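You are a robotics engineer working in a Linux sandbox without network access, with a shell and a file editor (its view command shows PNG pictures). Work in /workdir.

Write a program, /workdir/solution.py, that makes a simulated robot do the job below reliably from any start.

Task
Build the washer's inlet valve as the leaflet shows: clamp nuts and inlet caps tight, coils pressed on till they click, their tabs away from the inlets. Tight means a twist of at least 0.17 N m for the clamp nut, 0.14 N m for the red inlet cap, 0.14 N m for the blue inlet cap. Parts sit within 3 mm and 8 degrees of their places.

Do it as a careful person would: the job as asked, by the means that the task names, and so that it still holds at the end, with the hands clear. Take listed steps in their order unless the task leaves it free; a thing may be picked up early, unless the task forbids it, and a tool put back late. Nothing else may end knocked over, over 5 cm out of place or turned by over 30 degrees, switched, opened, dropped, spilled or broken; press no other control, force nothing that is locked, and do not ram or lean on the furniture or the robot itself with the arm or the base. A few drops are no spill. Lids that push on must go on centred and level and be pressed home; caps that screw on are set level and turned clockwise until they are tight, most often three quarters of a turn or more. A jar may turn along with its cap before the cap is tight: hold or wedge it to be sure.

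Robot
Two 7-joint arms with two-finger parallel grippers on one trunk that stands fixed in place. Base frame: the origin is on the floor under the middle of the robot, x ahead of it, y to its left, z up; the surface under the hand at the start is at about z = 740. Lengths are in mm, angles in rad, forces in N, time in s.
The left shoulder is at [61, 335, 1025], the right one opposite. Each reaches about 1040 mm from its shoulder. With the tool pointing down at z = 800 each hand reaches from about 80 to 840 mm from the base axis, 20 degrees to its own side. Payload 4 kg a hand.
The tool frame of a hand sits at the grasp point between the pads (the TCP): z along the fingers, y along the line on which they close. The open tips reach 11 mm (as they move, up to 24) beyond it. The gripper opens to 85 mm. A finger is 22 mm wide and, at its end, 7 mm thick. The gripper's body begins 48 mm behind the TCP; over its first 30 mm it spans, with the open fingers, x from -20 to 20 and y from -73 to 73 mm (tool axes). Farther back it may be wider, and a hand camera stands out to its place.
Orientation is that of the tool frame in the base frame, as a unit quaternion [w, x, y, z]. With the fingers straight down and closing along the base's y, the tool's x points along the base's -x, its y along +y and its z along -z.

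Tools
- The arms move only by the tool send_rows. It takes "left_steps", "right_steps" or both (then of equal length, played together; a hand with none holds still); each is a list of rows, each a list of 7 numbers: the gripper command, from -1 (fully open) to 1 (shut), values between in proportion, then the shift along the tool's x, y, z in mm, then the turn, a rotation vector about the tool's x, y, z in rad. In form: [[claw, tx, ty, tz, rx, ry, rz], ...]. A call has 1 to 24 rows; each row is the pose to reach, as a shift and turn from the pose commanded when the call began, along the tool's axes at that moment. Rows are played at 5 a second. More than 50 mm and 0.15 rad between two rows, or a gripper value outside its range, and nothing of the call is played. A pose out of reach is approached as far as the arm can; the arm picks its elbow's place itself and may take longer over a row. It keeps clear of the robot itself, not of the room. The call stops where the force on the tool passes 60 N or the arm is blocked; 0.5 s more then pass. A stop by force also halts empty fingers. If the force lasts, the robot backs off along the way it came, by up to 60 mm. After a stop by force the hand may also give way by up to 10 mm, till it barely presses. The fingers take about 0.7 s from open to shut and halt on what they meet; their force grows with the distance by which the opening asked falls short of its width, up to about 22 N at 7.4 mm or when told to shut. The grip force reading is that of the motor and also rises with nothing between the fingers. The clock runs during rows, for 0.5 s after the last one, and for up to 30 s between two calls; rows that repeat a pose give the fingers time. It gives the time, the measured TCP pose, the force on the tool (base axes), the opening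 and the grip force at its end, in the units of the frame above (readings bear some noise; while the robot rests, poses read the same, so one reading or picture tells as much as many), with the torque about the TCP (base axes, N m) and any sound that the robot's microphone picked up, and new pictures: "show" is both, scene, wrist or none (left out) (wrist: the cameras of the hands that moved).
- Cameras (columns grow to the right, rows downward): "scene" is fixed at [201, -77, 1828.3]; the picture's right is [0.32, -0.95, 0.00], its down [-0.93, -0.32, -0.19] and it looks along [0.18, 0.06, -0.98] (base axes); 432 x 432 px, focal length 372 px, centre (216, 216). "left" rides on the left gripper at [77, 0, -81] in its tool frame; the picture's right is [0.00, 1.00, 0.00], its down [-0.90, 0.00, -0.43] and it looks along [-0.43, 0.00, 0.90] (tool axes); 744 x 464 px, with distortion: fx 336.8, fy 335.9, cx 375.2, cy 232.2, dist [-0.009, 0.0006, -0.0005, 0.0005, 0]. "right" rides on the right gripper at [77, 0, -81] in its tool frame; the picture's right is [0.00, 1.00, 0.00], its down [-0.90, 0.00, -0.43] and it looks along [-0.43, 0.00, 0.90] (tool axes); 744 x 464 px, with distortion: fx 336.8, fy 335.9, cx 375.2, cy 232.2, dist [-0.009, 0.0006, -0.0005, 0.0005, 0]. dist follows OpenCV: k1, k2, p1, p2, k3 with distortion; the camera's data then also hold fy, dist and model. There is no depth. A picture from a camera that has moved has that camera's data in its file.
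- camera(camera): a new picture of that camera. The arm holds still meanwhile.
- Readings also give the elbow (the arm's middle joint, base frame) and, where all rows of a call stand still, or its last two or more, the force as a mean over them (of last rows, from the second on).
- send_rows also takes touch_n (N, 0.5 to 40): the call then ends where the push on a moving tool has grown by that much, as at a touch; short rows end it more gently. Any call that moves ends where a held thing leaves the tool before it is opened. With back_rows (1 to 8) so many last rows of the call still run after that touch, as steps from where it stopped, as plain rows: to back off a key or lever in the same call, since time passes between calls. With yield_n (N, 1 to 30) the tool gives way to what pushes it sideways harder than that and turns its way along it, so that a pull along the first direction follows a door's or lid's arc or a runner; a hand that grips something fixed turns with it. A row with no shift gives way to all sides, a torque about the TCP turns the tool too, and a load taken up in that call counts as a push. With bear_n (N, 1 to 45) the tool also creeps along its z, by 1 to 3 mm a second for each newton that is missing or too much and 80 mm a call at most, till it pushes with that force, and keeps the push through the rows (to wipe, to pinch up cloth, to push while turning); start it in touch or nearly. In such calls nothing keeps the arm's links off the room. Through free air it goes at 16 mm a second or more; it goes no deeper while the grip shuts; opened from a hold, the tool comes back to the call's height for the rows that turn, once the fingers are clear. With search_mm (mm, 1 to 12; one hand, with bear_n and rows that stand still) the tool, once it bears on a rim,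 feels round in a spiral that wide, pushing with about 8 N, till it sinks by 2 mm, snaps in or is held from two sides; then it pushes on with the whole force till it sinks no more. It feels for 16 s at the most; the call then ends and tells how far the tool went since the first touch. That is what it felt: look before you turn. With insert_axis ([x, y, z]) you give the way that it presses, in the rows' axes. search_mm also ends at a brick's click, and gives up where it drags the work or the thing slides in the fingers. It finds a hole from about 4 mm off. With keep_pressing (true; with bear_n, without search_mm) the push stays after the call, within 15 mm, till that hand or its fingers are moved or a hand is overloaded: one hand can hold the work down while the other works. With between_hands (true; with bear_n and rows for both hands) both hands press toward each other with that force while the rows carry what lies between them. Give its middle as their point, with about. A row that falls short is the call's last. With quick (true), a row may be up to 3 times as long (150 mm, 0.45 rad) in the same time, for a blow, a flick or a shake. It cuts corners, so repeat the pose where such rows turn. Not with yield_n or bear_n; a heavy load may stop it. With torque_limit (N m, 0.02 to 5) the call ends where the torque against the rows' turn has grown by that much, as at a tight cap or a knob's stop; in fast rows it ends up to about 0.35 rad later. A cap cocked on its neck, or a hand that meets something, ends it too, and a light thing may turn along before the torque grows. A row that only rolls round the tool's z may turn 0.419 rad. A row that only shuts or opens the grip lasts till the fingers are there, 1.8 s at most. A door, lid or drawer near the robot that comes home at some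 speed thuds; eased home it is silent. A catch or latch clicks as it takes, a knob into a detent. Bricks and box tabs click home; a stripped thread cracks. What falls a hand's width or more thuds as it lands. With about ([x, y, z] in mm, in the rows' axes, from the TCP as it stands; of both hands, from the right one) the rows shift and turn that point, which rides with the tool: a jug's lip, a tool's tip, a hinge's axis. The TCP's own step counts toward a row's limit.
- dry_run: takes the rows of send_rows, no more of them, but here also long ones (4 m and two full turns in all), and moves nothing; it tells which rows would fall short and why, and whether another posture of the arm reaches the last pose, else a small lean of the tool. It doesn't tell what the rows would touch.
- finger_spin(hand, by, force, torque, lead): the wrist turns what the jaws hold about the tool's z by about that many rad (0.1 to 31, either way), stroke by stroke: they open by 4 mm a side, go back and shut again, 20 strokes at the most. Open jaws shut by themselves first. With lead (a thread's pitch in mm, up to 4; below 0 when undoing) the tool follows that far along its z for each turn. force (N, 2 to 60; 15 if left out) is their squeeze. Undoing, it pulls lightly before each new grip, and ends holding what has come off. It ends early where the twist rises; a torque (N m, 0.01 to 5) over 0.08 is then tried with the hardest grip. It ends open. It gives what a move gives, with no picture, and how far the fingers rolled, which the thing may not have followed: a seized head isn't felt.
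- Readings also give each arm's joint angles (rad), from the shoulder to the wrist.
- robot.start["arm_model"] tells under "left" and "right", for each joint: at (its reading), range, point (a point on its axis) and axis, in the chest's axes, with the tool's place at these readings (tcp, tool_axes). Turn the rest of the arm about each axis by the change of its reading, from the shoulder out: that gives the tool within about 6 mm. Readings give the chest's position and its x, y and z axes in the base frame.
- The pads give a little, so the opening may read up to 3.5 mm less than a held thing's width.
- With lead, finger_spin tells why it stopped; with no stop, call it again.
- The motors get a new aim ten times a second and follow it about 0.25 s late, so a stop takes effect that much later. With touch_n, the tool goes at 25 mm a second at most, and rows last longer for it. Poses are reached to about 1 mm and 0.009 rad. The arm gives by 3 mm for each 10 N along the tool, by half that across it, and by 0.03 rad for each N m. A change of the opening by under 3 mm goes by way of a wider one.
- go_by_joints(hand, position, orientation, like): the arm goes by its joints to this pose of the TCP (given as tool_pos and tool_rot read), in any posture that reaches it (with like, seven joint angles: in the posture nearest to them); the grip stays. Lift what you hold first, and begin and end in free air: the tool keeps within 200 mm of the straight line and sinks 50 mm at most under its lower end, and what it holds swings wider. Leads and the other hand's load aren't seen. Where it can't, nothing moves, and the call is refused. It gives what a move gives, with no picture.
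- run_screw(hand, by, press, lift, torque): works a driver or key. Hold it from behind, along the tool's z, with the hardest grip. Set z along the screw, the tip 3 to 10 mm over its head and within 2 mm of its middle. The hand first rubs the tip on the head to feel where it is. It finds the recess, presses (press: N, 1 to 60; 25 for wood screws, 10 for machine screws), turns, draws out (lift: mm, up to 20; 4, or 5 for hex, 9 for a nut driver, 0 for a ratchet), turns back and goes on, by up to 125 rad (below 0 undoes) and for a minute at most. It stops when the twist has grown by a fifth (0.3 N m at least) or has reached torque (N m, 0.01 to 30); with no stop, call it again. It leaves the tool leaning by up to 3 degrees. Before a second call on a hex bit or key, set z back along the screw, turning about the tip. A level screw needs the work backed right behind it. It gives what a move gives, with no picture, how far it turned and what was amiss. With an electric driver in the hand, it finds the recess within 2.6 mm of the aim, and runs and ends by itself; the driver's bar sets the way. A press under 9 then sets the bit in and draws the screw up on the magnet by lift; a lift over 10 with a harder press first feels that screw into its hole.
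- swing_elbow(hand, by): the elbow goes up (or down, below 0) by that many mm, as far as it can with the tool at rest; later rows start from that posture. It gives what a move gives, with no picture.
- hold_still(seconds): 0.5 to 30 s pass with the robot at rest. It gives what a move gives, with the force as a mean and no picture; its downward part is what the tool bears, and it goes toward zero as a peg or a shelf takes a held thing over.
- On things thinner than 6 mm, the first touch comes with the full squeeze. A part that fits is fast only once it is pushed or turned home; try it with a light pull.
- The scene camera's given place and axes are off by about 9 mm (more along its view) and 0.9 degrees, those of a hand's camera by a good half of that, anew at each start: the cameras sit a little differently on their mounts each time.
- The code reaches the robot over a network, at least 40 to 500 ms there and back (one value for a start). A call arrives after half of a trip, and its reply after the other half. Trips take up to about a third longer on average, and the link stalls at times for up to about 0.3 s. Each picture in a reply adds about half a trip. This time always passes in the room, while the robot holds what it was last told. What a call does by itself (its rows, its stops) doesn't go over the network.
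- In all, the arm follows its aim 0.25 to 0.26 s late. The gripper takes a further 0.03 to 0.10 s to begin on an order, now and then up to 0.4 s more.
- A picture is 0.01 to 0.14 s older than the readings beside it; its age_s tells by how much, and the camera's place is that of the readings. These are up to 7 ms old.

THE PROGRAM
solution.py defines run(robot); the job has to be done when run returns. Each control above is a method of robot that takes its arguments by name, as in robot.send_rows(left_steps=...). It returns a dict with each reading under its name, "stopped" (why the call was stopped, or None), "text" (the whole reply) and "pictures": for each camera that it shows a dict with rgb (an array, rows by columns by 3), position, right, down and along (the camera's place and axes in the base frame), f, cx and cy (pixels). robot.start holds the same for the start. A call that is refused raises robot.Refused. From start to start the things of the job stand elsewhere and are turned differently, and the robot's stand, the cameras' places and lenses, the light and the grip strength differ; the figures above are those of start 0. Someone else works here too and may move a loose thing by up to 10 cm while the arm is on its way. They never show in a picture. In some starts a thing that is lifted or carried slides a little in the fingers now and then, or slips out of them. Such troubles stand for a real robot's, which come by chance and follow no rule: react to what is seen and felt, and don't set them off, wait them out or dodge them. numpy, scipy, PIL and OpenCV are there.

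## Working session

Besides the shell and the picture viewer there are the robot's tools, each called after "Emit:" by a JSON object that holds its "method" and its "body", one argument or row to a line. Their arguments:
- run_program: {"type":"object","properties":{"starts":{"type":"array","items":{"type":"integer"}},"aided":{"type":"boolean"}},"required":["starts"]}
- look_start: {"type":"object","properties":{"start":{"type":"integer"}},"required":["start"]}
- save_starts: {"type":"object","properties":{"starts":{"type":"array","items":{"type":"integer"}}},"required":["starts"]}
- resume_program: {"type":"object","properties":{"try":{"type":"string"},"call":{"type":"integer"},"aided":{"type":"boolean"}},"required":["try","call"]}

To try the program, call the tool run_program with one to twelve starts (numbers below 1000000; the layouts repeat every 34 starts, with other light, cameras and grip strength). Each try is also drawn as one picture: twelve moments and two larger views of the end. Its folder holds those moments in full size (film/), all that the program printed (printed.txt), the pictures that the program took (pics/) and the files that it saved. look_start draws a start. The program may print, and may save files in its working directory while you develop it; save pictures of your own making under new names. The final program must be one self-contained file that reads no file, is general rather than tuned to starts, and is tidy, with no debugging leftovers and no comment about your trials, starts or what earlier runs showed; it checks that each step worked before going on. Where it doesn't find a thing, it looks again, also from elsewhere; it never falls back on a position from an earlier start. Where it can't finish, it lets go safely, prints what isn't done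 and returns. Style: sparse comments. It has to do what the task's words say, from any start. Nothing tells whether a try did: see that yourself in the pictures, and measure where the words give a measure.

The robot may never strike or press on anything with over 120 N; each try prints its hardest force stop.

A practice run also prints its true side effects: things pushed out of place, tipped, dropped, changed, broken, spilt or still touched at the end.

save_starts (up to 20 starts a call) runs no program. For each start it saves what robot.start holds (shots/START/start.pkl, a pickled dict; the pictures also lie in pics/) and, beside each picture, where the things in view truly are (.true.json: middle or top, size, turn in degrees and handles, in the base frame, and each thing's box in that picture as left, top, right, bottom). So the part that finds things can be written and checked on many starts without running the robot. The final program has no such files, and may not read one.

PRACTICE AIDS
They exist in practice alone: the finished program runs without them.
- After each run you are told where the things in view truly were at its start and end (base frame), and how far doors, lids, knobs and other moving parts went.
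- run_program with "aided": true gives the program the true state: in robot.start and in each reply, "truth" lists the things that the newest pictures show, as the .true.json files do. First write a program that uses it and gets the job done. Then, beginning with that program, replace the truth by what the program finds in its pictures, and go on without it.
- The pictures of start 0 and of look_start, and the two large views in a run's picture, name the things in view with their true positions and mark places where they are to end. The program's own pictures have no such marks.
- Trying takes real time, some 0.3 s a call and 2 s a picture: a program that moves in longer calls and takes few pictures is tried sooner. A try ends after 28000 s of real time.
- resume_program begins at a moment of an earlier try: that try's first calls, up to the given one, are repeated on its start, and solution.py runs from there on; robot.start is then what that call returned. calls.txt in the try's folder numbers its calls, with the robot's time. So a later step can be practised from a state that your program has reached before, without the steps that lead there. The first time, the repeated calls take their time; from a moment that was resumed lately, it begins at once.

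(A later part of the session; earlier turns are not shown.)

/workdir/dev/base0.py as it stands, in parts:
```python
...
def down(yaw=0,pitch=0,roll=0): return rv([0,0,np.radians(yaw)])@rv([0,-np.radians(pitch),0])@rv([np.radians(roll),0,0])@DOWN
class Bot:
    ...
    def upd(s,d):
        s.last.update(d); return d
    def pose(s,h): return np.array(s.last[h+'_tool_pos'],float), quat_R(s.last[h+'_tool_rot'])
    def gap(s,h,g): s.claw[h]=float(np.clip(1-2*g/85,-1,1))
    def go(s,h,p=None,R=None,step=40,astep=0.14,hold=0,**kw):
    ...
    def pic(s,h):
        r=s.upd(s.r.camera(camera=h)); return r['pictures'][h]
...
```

View /workdir/tmp/a.png

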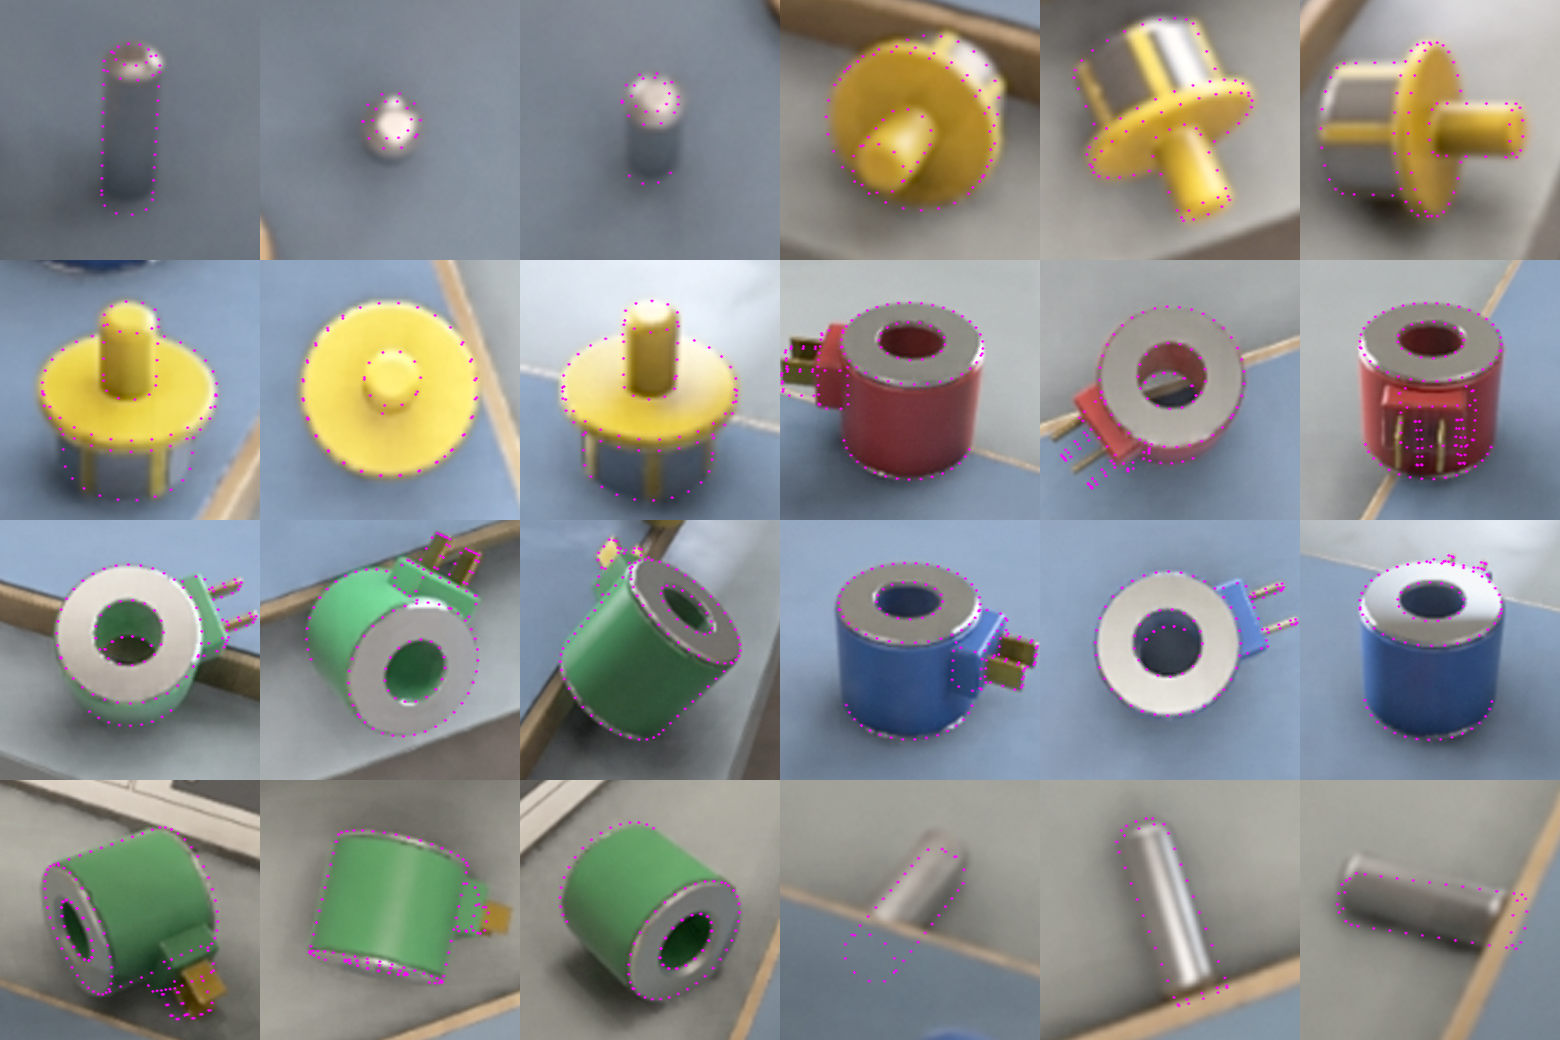

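```bash
cd /workdir; cat dev/base0.py > solution.py; cat >> solution.py <<'E'
def run(robot):
    np.set_printoptions(precision=2,suppress=True,linewidth=200)
    b=Bot(robot); h='right'
    b.go('left',[400,350,1050],down(20))
    b.go(h,[520,-230,880],down(-60),hold=1)
    c=b.pic(h); R0=b.pose(h)[1]; c0=np.array(c['position']); p0=b.pose(h)[0]; cmd=np.zeros(3)
    def mv(d,n=1,hold=0,pic=False,**kw):
        nonlocal cmd
        d=np.array(d,float); rows=[[b.claw[h],*(R0.T@d*min(1,(i+1)/n)),0,0,0] for i in range(n+hold)]
        r=b.upd(robot.send_rows(right_steps=rows,**kw,**(dict(show='wrist') if pic else {}))); cmd=cmd+d
        print(d,'err',b.pose(h)[0]-p0-cmd,1000*Rot.from_matrix(b.pose(h)[1]@R0.T).as_rotvec(),r['right_contact_force'],r['time'],r['stopped'] or '')
        return r
    for ax in range(3):
        for s in (1,1,1,-1,-1,-1,0,0.4,0.4,-.8): mv(np.eye(3)[ax]*s)
    for k in range(3):
        mv([0,0,-20],2); mv([0,0,0]); mv([0,0,20],2); mv([0,0,0],hold=4)
    mv([30,0,0],2); mv([-30,0,0],2); mv([-30,0,0],2); mv([30,0,0],2); mv([0,0,-10],8); mv([0,0,-10],8); mv([0,0,-10],8);
    r=robot.dry_run(right_steps=[[-1,-100,0,0,0,0,0],[-1,-600,0,0,0,0,0],[-1,0,0,0,0,0,-3.]]); print(r)
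    r=robot.dry_run(right_steps=[[-1,-100,0,0,0,0,0],[-1,0,0,0,0,0,2.5],[-1,0,0,0,0,0,4.]]); print(r)
    b.gap(h,0); b.go(h,[470,-230,800],down(-60),hold=3)
    r=b.go(h,[470,-230,765],down(-60),touch_n=3); print({k:v for k,v in r.items() if k.startswith('right') or k in('stopped','time')}); print(r['text'][:200])
    for i in range(2): r=b.upd(robot.hold_still(seconds=0.5)); print(r['right_tool_pos'],r['right_contact_force'])
    mv([0,0,0]); print(b.pose(h)[0]); mv([0,0,5]); print(b.pose(h)[0])
    r=b.upd(robot.send_rows(right_steps=[[1,0,0,0,0,0,0]]*12,bear_n=8)); print({k:v for k,v in r.items() if k not in('text','pictures') and not k.startswith('left')})
    mv([0,0,0]); print(b.pose(h)[0]); mv([0,0,5]); print(b.pose(h)[0])
    r=b.upd(robot.send_rows(right_steps=[[1,0,0,0,0,0,0]]*4,bear_n=8,search_mm=2)); print({k:v for k,v in r.items() if k not in('text','pictures') and not k.startswith('left')})
    mv([0,0,0]); print(b.pose(h)[0]); mv([0,0,30]); print(b.pose(h)[0])
E
```

```text
(no output)
```

Emit:
{"method": "run_program", "body": {
  "starts": [0],
  "aided": true
}}

```text
start 0: the program ran to its end; ended at 86 s after 66 calls; force stops 0; side effects: none; picture: runs/007_start0/film.png
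truly, at the start (base frame, mm): rubber diaphragm middle [456.0, 376.0, 746.0], turned -55.0 degrees; steel plunger middle [447.0, 326.0, 752.0], turned 0.0 degrees; plunger guide middle [448.0, 281.0, 774.0], turned -110.0 degrees; steel plunger middle [441.0, 90.0, 764.0], turned -115.0 degrees; plunger guide middle [542.0, 338.0, 762.0], turned -122.0 degrees; rubber diaphragm middle [626.0, 109.0, 758.0], turned -52.0 degrees; steel plunger middle [659.0, 199.0, 752.0], turned 114.0 degrees; plunger guide middle [320.0, 104.0, 767.0], turned -109.0 degrees; retainer plate middle [390.0, -40.0, 758.0], turned -90.0 degrees; filter screen middle [663.0, -340.0, 752.0], turned 78.0 degrees; filter screen middle [636.0, -136.0, 764.0], turned -44.0 degrees; red solenoid coil middle [400.0, -424.0, 753.0], turned 176.0 degrees; green solenoid coil middle [330.0, -415.0, 753.0], turned -167.0 degrees; blue solenoid coil middle [323.0, -324.0, 753.0], turned -105.0 degrees; clamp nut middle [547.0, -305.0, 762.0], turned 113.0 degrees; red inlet cap middle [634.0, -228.0, 768.0], turned -116.0 degrees
truly, at the end (base frame, mm): rubber diaphragm middle [456.0, 376.0, 746.0], turned -55.0 degrees; steel plunger middle [447.0, 326.0, 752.0], turned 0.0 degrees; plunger guide middle [448.0, 281.0, 774.0], turned -110.0 degrees; rubber diaphragm middle [647.0, 335.0, 746.0], turned -180.0 degrees; steel plunger middle [441.0, 90.0, 764.0], turned -115.0 degrees; plunger guide middle [542.0, 338.0, 762.0], turned -122.0 degrees; rubber diaphragm middle [626.0, 109.0, 758.0], turned -52.0 degrees; steel plunger middle [659.0, 199.0, 752.0], turned 114.0 degrees; plunger guide middle [320.0, 104.0, 767.0], turned -109.0 degrees; retainer plate middle [390.0, -40.0, 758.0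], turned -90.0 degrees; filter screen middle [663.0, -340.0, 752.0], turned 78.0 degrees; filter screen middle [636.0, -136.0, 764.0], turned -44.0 degrees; red solenoid coil middle [400.0, -424.0, 753.0], turned 176.0 degrees; green solenoid coil middle [330.0, -415.0, 753.0], turned -167.0 degrees; blue solenoid coil middle [323.0, -324.0, 753.0], turned -105.0 degrees; clamp nut middle [547.0, -305.0, 762.0], turned 113.0 degrees
aphragm', 'centre': [456.0, 376.0, 746.0], 'size': [24.0, 24.0, 12.0], 'yaw': -55.0, 'tilt': 0, 'foot_top_z': [740.0, 752.0]}, {'name': 'steel plunger', 'centre': [447.0, 326.0, 752.0], 'size': [8.0, 8.0, 25.0], 'yaw': 0.0, 'tilt': 0, 'foot_top_z': [740.0, 765.0]}, {'name': 'plunger guide', 'centre': [448.0, 281.0, 774.0], 'size': [33.0, 33.0, 44.0], 'yaw': -110.0, 'tilt': 0, 'foot_top_z': [752.0, 796.0]}, {'name': 'steel plunger', 'centre': [441.0, 90.0, 764.0], 'size': [8.0, 8.0, 25.0], 'yaw': -115.0, 'tilt': 0, 'foot_top_z': [752.0, 777.0]}, {'name': 'plunger guide', 'centre': [542.0, 338.0, 762.0], 'size': [33.0, 33.0, 44.0], 'yaw': -122.0, 'tilt': 0, 'foot_top_z': [740.0, 784.0]}, {'name': 'rubber diaphragm', 'centre': [626.0, 109.0, 758.0], 'size': [24.0, 24.0, 12.0], 'yaw': -52.0, 'tilt': 0, 'foot_top_z': [752.0, 764.0]}, {'name': 'steel plunger', 'centre': [659.0, 199.0, 752.0], 'size': [8.0, 8.0, 25.0], 'yaw': 114.0, 'tilt': 0, 'foot_top_z': [740.0, 765.0]}, {'name': 'plunger guide', 'centre': [320.0, 104.0, 767.0], 'size': [33.0, 33.0, 44.0], 'yaw': -109.0, 'tilt': 25, 'foot_top_z': [738.0, 796.0]}, {'name': 'retainer plate', 'centre': [390.0, -40.0, 758.0], 'size': [216.0, 41.0, 12.0], 'yaw': -90.0, 'tilt': 0, 'foot_top_z': [752.0, 764.0]}, {'name': 'filter screen', 'centre': [663.0, -340.0, 752.0], 'size': [23.0, 23.0, 25.0], 'yaw':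 78.0, 'tilt': 0, 'foot_top_z': [740.0, 765.0]}, {'name': 'filter screen', 'centre': [636.0, -136.0, 764.0], 'size': [23.0, 23.0, 25.0], 'yaw': -44.0, 'tilt': 0, 'foot_top_z': [752.0, 777.0]}, {'name': 'red solenoid coil', 'centre': [400.0, -424.0, 753.0], 'size': [30.0, 42.0, 27.0], 'yaw': 176.0, 'tilt': 90, 'foot_top_z': [733.0, 773.0]}, {'name': 'green solenoid coil', 'centre': [330.0, -415.0, 753.0], 'size': [30.0, 42.0, 27.0], 'yaw': -167.0, 'tilt': 0, 'foot_top_z': [740.0, 767.0]}, {'name': 'blue solenoid coil', 'centre': [323.0, -324.0, 753.0], 'size': [30.0, 42.0, 27.0], 'yaw': -105.0, 'tilt': 0, 'foot_top_z': [740.0, 767.0]}, {'name': 'clamp nut', 'centre': [547.0, -305.0, 762.0], 'size': [25.0, 25.0, 20.0], 'yaw': 113.0, 'tilt': 0, 'foot_top_z': [752.0, 772.0]}, {'name': 'red inlet cap', 'centre': [634.0, -228.0, 768.0], 'size': [35.0, 35.0, 33.0], 'yaw': -116.0, 'tilt': 0, 'foot_top_z': [752.0, 785.0]}]}
[0. 0. 0.] err [-51.3  -0.6 -83.7] [-1.26 -6.2  -1.  ] [1.8, -0.2, 6.6] 84.7 
[ 469.2 -230.7  775.8]
[ 0.  0. 30.] err [-53.4  -1.6 -86.3] [ 0.    0.01 -7.19] [0.0, -0.4, 0.2] 85.5 
[ 467.1 -231.7  803.2]
```

```bash
cd /workdir; cut -c1-900 runs/007_start0/printed.txt | head -56
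```

```text
[1. 0. 0.] err [-1.  -0.3  0.3] [0. 0. 0.] [0.2, 1.2, -0.3] 5.4 
[1. 0. 0.] err [-0.3  0.3  0.6] [0. 0. 0.] [-0.2, -0.5, -0.4] 6.3 
[1. 0. 0.] err [-0.3  0.7  0.6] [0. 0. 0.] [-0.2, -0.7, -0.4] 7.1 
[-1. -0. -0.] err [-0.4  0.2  0.4] [0. 0. 0.] [-0.5, 0.5, -0.4] 7.9 
[-1. -0. -0.] err [-0.2 -0.1  0.5] [0. 0. 0.] [0.2, 0.2, -0.1] 8.8 
[-1. -0. -0.] err [-0.8 -0.6  0.4] [0. 0. 0.] [-0.3, 0.2, 0.4] 9.6 
[0. 0. 0.] err [-0.7 -0.5  0.5] [0. 0. 0.] [-0.2, 0.4, 0.2] 10.4 
[0.4 0.  0. ] err [-1.1 -0.5  0.4] [0. 0. 0.] [0.1, 0.6, -0.7] 11.3 
[0.4 0.  0. ] err [-0.5 -0.2  0.3] [0. 0. 0.] [-0.1, 0.5, -0.2] 12.1 
[-0.8 -0.  -0. ] err [-0.8 -0.2  0.3] [0. 0. 0.] [-0.5, 1.2, 0.3] 12.9 
[0. 1. 0.] err [-0.7 -0.2 -0.8] [0. 0. 0.] [0.1, 0.0, 0.4] 13.8 
[0. 1. 0.] err [-1.2 -0.4  0.3] [0. 0. 0.] [-0.4, -0.5, 0.2] 14.6 
[0. 1. 0.] err [-1.2 -0.1  0.2] [0. 0. 0.] [0.3, -0.1, -0.6] 15.4 
[-0. -1. -0.] err [-0.7 -0.5  0.4] [0. 0. 0.] [0.0, -0.1, -0.5] 16.2 
[-0. -1. -0.] err [-0.3 -0.5  0.4] [0. 0. 0.] [0.1, -0.5, -0.2] 17.1 
[-0. -1. -0.] err [-1.  -1.   0.4] [0. 0. 0.] [-0.9, 0.1, 0.5] 18.1 
[0. 0. 0.] err [-1.  -0.9  0.4] [0. 0. 0.] [0.3, -0.8, -0.4] 18.9 
[0.  0.4 0. ] err [-0.2 -0.9  0.5] [0. 0. 0.] [0.6, 0.0, 0.6] 19.8 
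[0.  0.4 0. ] err [-0.3 -1.3  0.5] [0. 0. 0.] [-0.1, 0.1, 0.7] 20.6 
[-0.  -0.8 -0. ] err [-0.3 -0.5  0.5] [0. 0. 0.] [0.7, -1.2, -0.3] 21.4 
[0. 0. 1.] err [-0.1 -0.2  0.5] [0. 0. 0.] [-1.3, -1.0, 0.4] 22.2 
[0. 0. 1.] err [-0.4 -0.4  0.8] [0. 0. 0.] [-0.1, 1.1, 0.7] 23.1 
[0. 0. 1.] err [-0.3 -0.3  1. ] [0. 0. 0.] [-0.5, 0.5, 0.3] 23.9 
[-0. -0. -1.] err [-0.3 -0.2  1.8] [0. 0. 0.] [-0.5, -1.2, -0.7] 24.8 
[-0. -0. -1.] err [-0.5 -0.3  0.6] [0. 0. 0.] [0.5, 0.4, -0.4] 25.6 
[-0. -0. -1.] err [-0.5 -0.3  0.8] [0. 0. 0.] [-0.6, 0.4, -0.5] 26.4 
[0. 0. 0.] err [-0.5 -0.3  0.8] [0. 0. 0.] [0.5, -0.3, -0.3] 27.2 
[0.  0.  0.4] err [-0.5 -0.3  0.4] [0. 0. 0.] [-0.3, -0.5, -0.4] 28.1 
[0.  0.  0.4] err [-0.5 -0.1  1.1] [0. 0. 0.] [0.4, 0.2, 0.0] 28.9 
[-0.  -0.  -0.8] err [-0.5 -0.1  0.9] [0. 0. 0.] [0.7, -0.1, 0.6] 29.8 
[  0.   0. -20.] err [-0.8 -0.6  0.5] [1.99 3.47 0.  ] [-0.1, -0.2, 0.2] 30.8 
[0. 0. 0.] err [-0.6 -0.6  0.9] [0. 0. 0.] [0.0, -0.1, 0.6] 31.6 
[ 0.  0. 20.] err [-0.7 -0.5  1.2] [ 1.73 -1.   -0.  ] [0.6, -0.2, 0.7] 32.7 
[0. 0. 0.] err [-0.7 -0.1  0.9] [0. 0. 0.] [0.3, 0.5, 0.7] 34.3 
[  0.   0. -20.] err [-2.6  0.6  0.4] [-0.74  2.73  0.  ] [0.3, -0.3, 0.2] 35.3 
[0. 0. 0.] err [-2.3  0.5  0.9] [0. 0. 0.] [0.1, -0.1, -0.7] 36.1 
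[ 0.  0. 20.] err [-1.2  0.1  1.2] [ 1.73 -1.   -0.  ] [-0.1, -0.2, -0.7] 37.2 
[0. 0. 0.] err [-1.3  0.1  0.7] [0. 0. 0.] [-0.3, -0.6, -0.1] 38.8 
[  0.   0. -20.] err [-1.5 -0.5  0.3] [-0.74  2.73  0.  ] [-0.5, -0.4, 0.2] 39.8 
[0. 0. 0.] err [-1.2 -0.3  0.4] [0. 0. 0.] [0.1, -0.7, 0.2] 40.7 
[ 0.  0. 20.] err [-0.8  0.2  0.3] [ 1.73 -1.   -0.  ] [-0.8, 0.5, 0.5] 41.7 
[0. 0. 0.] err [-0.9  0.4 -0.1] [0. 0. 0.] [1.1, 0.2, -0.3] 43.3 
[30.  0.  0.] err [-1.1 -0.1  0.3] [1.99 3.47 0.  ] [-0.5, 1.4, -0.3] 44.4 
[-30.   0.   0.] err [-0.9  0.3  0.8] [-1.   -1.73 -0.  ] [-0.2, 0.0, 0.1] 45.4 
[-30.   0.   0.] err [-0.6 -0.4  0. ] [ 1.73 -1.   -0.  ] [0.2, -0.5, -0.1] 46.5 
[30.  0.  0.] err [-0.5 -0.2  1.2] [1.99 3.47 0.  ] [0.8, -0.2, 0.6] 47.5 
[  0.   0. -10.] err [-0.8  0.1  0.3] [0. 0. 0.] [1.2, 0.1, -0.1] 49.7 
[  0.   0. -10.] err [-1.  -0.3  0.9] [0. 0. 0.] [0.2, -0.7, 0.5] 52.0 
[  0.   0. -10.] err [-0.7 -0.5  0.7] [0. 0. 0.] [0.6, 0.5, -0.9] 54.2 
{'stopped': None, 'text': 'right hand would fall short: row 2, 3 (row 2: joint 4 at its end (1 is at the shoulder); short by 174.0 mm and 0.0 rad; another posture of the arm reaches the last pose)', 'right hand would fall short': 'row 2, 3 (row 2: joint 4 at its end (1 is at the shoulder); short by 174.0 mm and 0.0 rad; another posture of the arm reaches the last pose)', 'truth': [{'name': 'rubber diaphragm', 'centre': [456.0, 376.0, 746.0], 'size': [24.0, 24.0, 12.0], 'yaw': -55.0, 'tilt': 0, 'foot_top_z': [740.0, 752.0]}, {'name': 'steel plunger', 'centre': [447.0, 326.0, 752.0], 'size': [8.0, 8.0, 25.0], 'yaw': 0.0, 'tilt': 0, 'foot_top_z': [740.0, 765.0]}, {'name': 'plunger guide', 'centre': [448.0, 281.0, 774.0], 'size': [33.0, 33.0, 44.0], 'yaw': -110.0, 'tilt': 0, 'foot_top_z': [752.0, 796.0]}, {'name': 'steel plunger',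 'centre': [441.0, 90.0, 764.0], 'size': [8.0, 8.0, 25.0], 'ya
{'stopped': None, 'text': 'every row is in reach', 'every row is in reach': '', 'truth': [{'name': 'rubber diaphragm', 'centre': [456.0, 376.0, 746.0], 'size': [24.0, 24.0, 12.0], 'yaw': -55.0, 'tilt': 0, 'foot_top_z': [740.0, 752.0]}, {'name': 'steel plunger', 'centre': [447.0, 326.0, 752.0], 'size': [8.0, 8.0, 25.0], 'yaw': 0.0, 'tilt': 0, 'foot_top_z': [740.0, 765.0]}, {'name': 'plunger guide', 'centre': [448.0, 281.0, 774.0], 'size': [33.0, 33.0, 44.0], 'yaw': -110.0, 'tilt': 0, 'foot_top_z': [752.0, 796.0]}, {'name': 'steel plunger', 'centre': [441.0, 90.0, 764.0], 'size': [8.0, 8.0, 25.0], 'yaw': -115.0, 'tilt': 0, 'foot_top_z': [752.0, 777.0]}, {'name': 'plunger guide', 'centre': [542.0, 338.0, 762.0], 'size': [33.0, 33.0, 44.0], 'yaw': -122.0, 'tilt': 0, 'foot_top_z': [740.0, 784.0]}, {'name': 'rubber diaphragm', 'centre': [626.0, 109.0, 758.0], 'size': [24.0, 24.0, 12.0], 'yaw':
STOPPED stopped in row 1 (right hand): the force on the tool changed by as much as was asked; the commanded pose now lies on the row's line, as far along as the tool got
{'stopped': "stopped in row 1 (right hand): the force on the tool changed by as much as was asked; the commanded pose now lies on the row's line, as far along as the tool got", 'time': 58.0, 'right_tool_pos': [469.1, -230.2, 776.0], 'right_tool_rot': [-0.002, 0.5, 0.866, -0.001], 'right_contact_force': [-0.2, 0.0, 2.1], 'right_torque': [0.0, 0.0, -0.01], 'right_finger_gap': 0.0, 'right_gripper_force': 12.5, 'right_joint angles': [-0.206, 0.792, -0.667, 1.916, 0.75, 0.703, 1.175], 'right_elbow': [349.4, -397.4, 1321.7], "right joints allow a turn about the tool's z of": [5.934, -2.269]}
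time: 58.0
left_tool_pos: [400.8, 349.3, 1048.9]
left_tool_rot: [0.001, -0.174, 0.985, 0.001]
```

```bash
cd /workdir; ls; ls dev; ls runs; cat dev/geom.py; cat dev/shapes.py
```

```text
dev
pics
runs
shots
solution.py
start0
tmp
base0.py
cal.pkl
calib.py
fitdims.py
fitfix.py
fitparts.py
fix.json
geom.py
po.pkl
po2.pkl
shapes.py
truevalves.npy
valves.npy
view0.py
003_start0
004_start0
005_start0
006_start1
006_start19
006_start4
006_start6
007_start0
"""Builds the washer's inlet valve with two arms, guided by the hand cameras and by touch."""
import functools

import cv2
import numpy as np
from scipy.spatial.transform import Rotation

cv2.setNumThreads(1)
X, Y, Z = np.eye(3)
DOWN = np.diag([-1.0, 1.0, -1.0])


# ---------------------------------------------------------------- frames

def unit(v):
    return v / np.maximum(np.linalg.norm(v, axis=-1, keepdims=True), 1e-12)


def turn(vector):
    return cv2.Rodrigues(np.asarray(vector, float))[0]


def spin(degrees):
    return turn(Z * np.radians(degrees))


def turn_between(a, b):
    return Rotation.from_matrix(a.T @ b).as_rotvec()


def angle(a, b):
    return np.degrees(np.arccos(np.clip(unit(a) @ unit(b), -1, 1)))


def heading(v):
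    return np.degrees(np.arctan2(v[1], v[0]))


def along_axis(axis, toward=X):
    """Axes with z on the given axis and x as near as can be to 'toward'."""
    y = unit(np.cross(axis, toward + 1e-6 * np.array([0.3, 0.5, 0.8])))
    return np.stack([np.cross(y, axis), y, np.broadcast_to(axis, y.shape)], -1)


class Pose:
    def __init__(self, p=(0, 0, 0), R=np.eye(3)):
        self.p, self.R = np.array(p, float), np.array(R, float)

    def __call__(self, points):
        return np.asarray(points, float) @ self.R.T + self.p

    def __matmul__(self, other):
        return Pose(self(other.p), self.R @ other.R)

    def local(self, points):
        return (np.asarray(points, float) - self.p) @ self.R

    def inverse(self):
        return Pose(-self.p @ self.R, self.R.T)

    def moved(self, shift):
        return Pose(self.p + shift, self.R)

    def nudged(self, x):
        """Shifted (mm) and turned (degrees) along and about its own axes."""
        return self @ Pose(x[:3], turn(np.radians(x[3:6])))

    @property
    def axis(self):
        return self.R[:, 2]


# ---------------------------------------------------------------- shapes

(RED, GREEN, BLUE, YELLOW, BRASS, CREAM, WHITE, BLACK, STEEL, SLATE, WOOD, MAT, TABLE) = range(13)


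class Lathe:
    """A turned solid; rows are (radius, height, material up to the next row), outside to the right."""

    def __init__(self, rows, at=(0, 0, 0), axis=Z):
        self.pose = Pose(at, along_axis(axis))
        rows = np.array(rows, float)
        self.r, self.z, self.material = rows[:, 0], rows[:, 1], rows[:-1, 2].astype(int)

    def cast(self, origin, rays):
        o, d = self.pose.local(origin), rays @ self.pose.R
        r0, z0, dr, dz = (v[:, None] for v in (self.r[:-1], self.z[:-1], np.diff(self.r), np.diff(self.z)))
        flat = np.abs(dz[:, 0]) < 1e-6
        dd, od, oo = (d[:, :2] ** 2).sum(1), d[:, :2] @ o[:2], o[:2] @ o[:2]
        t = np.empty((len(flat), len(d)))
        with np.errstate(all='ignore'):
            tf = (z0[flat] - o[2]) / d[:, 2]
            s = (np.sqrt(oo + 2 * tf * od + tf * tf * dd) - r0[flat]) / dr[flat]
            t[flat] = np.where((s >= 0) & (s <= 1) & (tf > 0), tf, np.inf)
            k = dr[~flat] / dz[~flat]
            radius = r0[~flat] + k * (o[2] - z0[~flat])
            a, b, c = dd - (k * d[:, 2]) ** 2, od - radius * k * d[:, 2], oo - radius ** 2
            tc = (-b - np.sign(dz[~flat]) * np.sqrt(b * b - a * c)) / a
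            s = (o[2] + tc * d[:, 2] - z0[~flat]) / dz[~flat]
            t[~flat] = np.where((s >= 0) & (s <= 1) & (tc > 0), tc, np.inf)
        return t.min(0), self.material[t.argmin(0)]

    def edges(self, eye, step):
        e = self.pose.local(eye)
        points, tangents = [], []
        for r, z in zip(self.r, self.z):
            if r > 0:
                a = np.linspace(0, 2 * np.pi, max(10, int(2 * np.pi * r / step)), endpoint=False)
                points.append(np.c_[r * np.cos(a), r * np.sin(a), np.full(len(a), z)])
                tangents.append(np.c_[-np.sin(a), np.cos(a), 0 * a])
        for r0, z0, dr, dz in zip(self.r, self.z, np.diff(self.r), np.diff(self.z)):
            if dz > 1.5:
                c = (r0 + dr / dz * (e[2] - z0)) / max(np.hypot(*e[:2]), 1e-6)
                n = max(1, round(dz / step))
                s = (np.arange(n)[:, None] + 0.5) / n
                for a in np.arctan2(e[1], e[0]) + np.arccos(c) * np.array([1, -1]) if abs(c) < 1 else ():
                    out = np.array([np.cos(a), np.sin(a), 0])
                    points.append((r0 + s * dr) * out + (z0 + s * dz) * Z)
                    tangents.append(np.tile(unit(dr * out + dz * Z), (n, 1)))
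        return self.pose(np.vstack(points)), np.vstack(tangents) @ self.pose.R.T


class Box:
    def __init__(self, xs, ys, zs, material):
        self.low, self.high = np.sort(np.array([xs, ys, zs], float)).T
        self.material = material

    def cast(self, origin, rays):
        with np.errstate(all='ignore'):
            a, b = (self.low - origin) / rays, (self.high - origin) / rays
        near, far = np.minimum(a, b).max(1), np.maximum(a, b).min(1)
        return np.where((near <= far) & (near > 0), near, np.inf), np.full(len(rays), self.material)

    def edges(self, eye, step):
        points, tangents = [], []
        size = self.high - self.low
        for k in range(3):
            n = round(size[k] / step)
            for corner in ((0, 0), (0, 1), (1, 0), (1, 1)):
                s = np.tile(np.insert(np.array(corner, float), k, 0), (n, 1))
                s[:, k] = (np.arange(n) + 0.5) / max(n, 1)
                points.append(self.low + s * size)
                tangents.append(np.tile(np.eye(3)[k], (n, 1)))
        return np.vstack(points), np.vstack(tangents)


def cast(solids, origin, rays):
    """Distance to and material of what each ray meets first (inf and -1 for nothing)."""
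    depth, material = np.full(len(rays), np.inf), np.full(len(rays), -1)
    for solid in solids:
        t, m = solid.cast(origin, rays)
        material = np.where(t < depth, m, material)
        depth = np.minimum(t, depth)
    return depth, material


def outline(solids, eye, step):
    """Visible edge points, their tangents, and whether the material changes across them."""
    points, tangents = (np.vstack(a) for a in zip(*(s.edges(eye, step) for s in solids)))
    distance = np.linalg.norm(points - eye, axis=1)
    across = 0.3 * unit(np.cross(tangents, points - eye))
    depth, material = cast(solids, eye, unit(np.vstack([points + across, points - across]) - eye))
    depth, material = depth.reshape(2, -1) - distance, material.reshape(2, -1)
    seen = (depth.min(0) > -3.5) & (depth.max(0) > -0.6) & (depth.min(0) < 3.5)
    return points[seen], tangents[seen], (material[0] != material[1])[seen]
from geom import *  #DEV

# The valve's frame: origin on the mat under the middle of the base plate, x from the inlets
# toward the chambers, y toward the hot side.
ROW_X, INLET_X = 24.1, -33.9
CHAMBER_Y, INLET_Y, STUD_Y = 48.0, 40.0, 95.0
BASE_HALF, BASE_TOP = (64.3, 119.6), 13.8


def valve_body():
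    top = BASE_TOP
    solids = [Box((-BASE_HALF[0], BASE_HALF[0]), (-BASE_HALF[1], BASE_HALF[1]), (1.3, top), SLATE),
              Lathe([(10.5, -48, WHITE), (10.5, 48, WHITE)], (ROW_X, 0, 26), Y)]
    for side, colour in ((1, RED), (0, GREEN), (-1, BLUE)):
        solids += [Lathe([(16.5, top, WHITE), (16.5, 43.3, WHITE), (13.4, 43.3, WHITE), (13.4, 40.1, WHITE),
                          (3.7, 40.1, BLACK), (0, 40.1, BLACK)], (ROW_X, side * CHAMBER_Y, 0)),
                   Lathe([(5.3, 24, colour), (5.3, 62.1, colour), (0, 62.1, colour)],
                         (0, side * CHAMBER_Y, 23.6), X)]
    for side, colour in ((1, RED), (-1, BLUE)):
        solids += [Lathe([(17, top, colour), (17, 30.7, colour), (12.4, 30.7, WHITE), (12.4, 44.8, WHITE),
                          (9.4, 44.8, WHITE), (9.4, 30.7, WHITE), (0, 30.7, WHITE)], (INLET_X, side * INLET_Y, 0)),
                   Lathe([(7.7, -22, WHITE), (7.7, 24, WHITE)], (0, side * INLET_Y, 23.2), X),
                   Lathe([(8.9, top, STEEL), (8.9, 54.8, STEEL), (2.5, 54.8, STEEL), (2.5, 70, STEEL),
                          (0, 70, STEEL)], (ROW_X, side * STUD_Y, 0)),
                   Box((-40, -27.6), (side * 65, side * 99.3), (top, top + 0.1), WHITE)]
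        solids += [Lathe([(3.4, top + 0.6, WHITE), (0, top + 0.6, WHITE)], (x, side * 111.2, 0)) for x in (-56, 56)]
    return solids


VALVE = valve_body()
```

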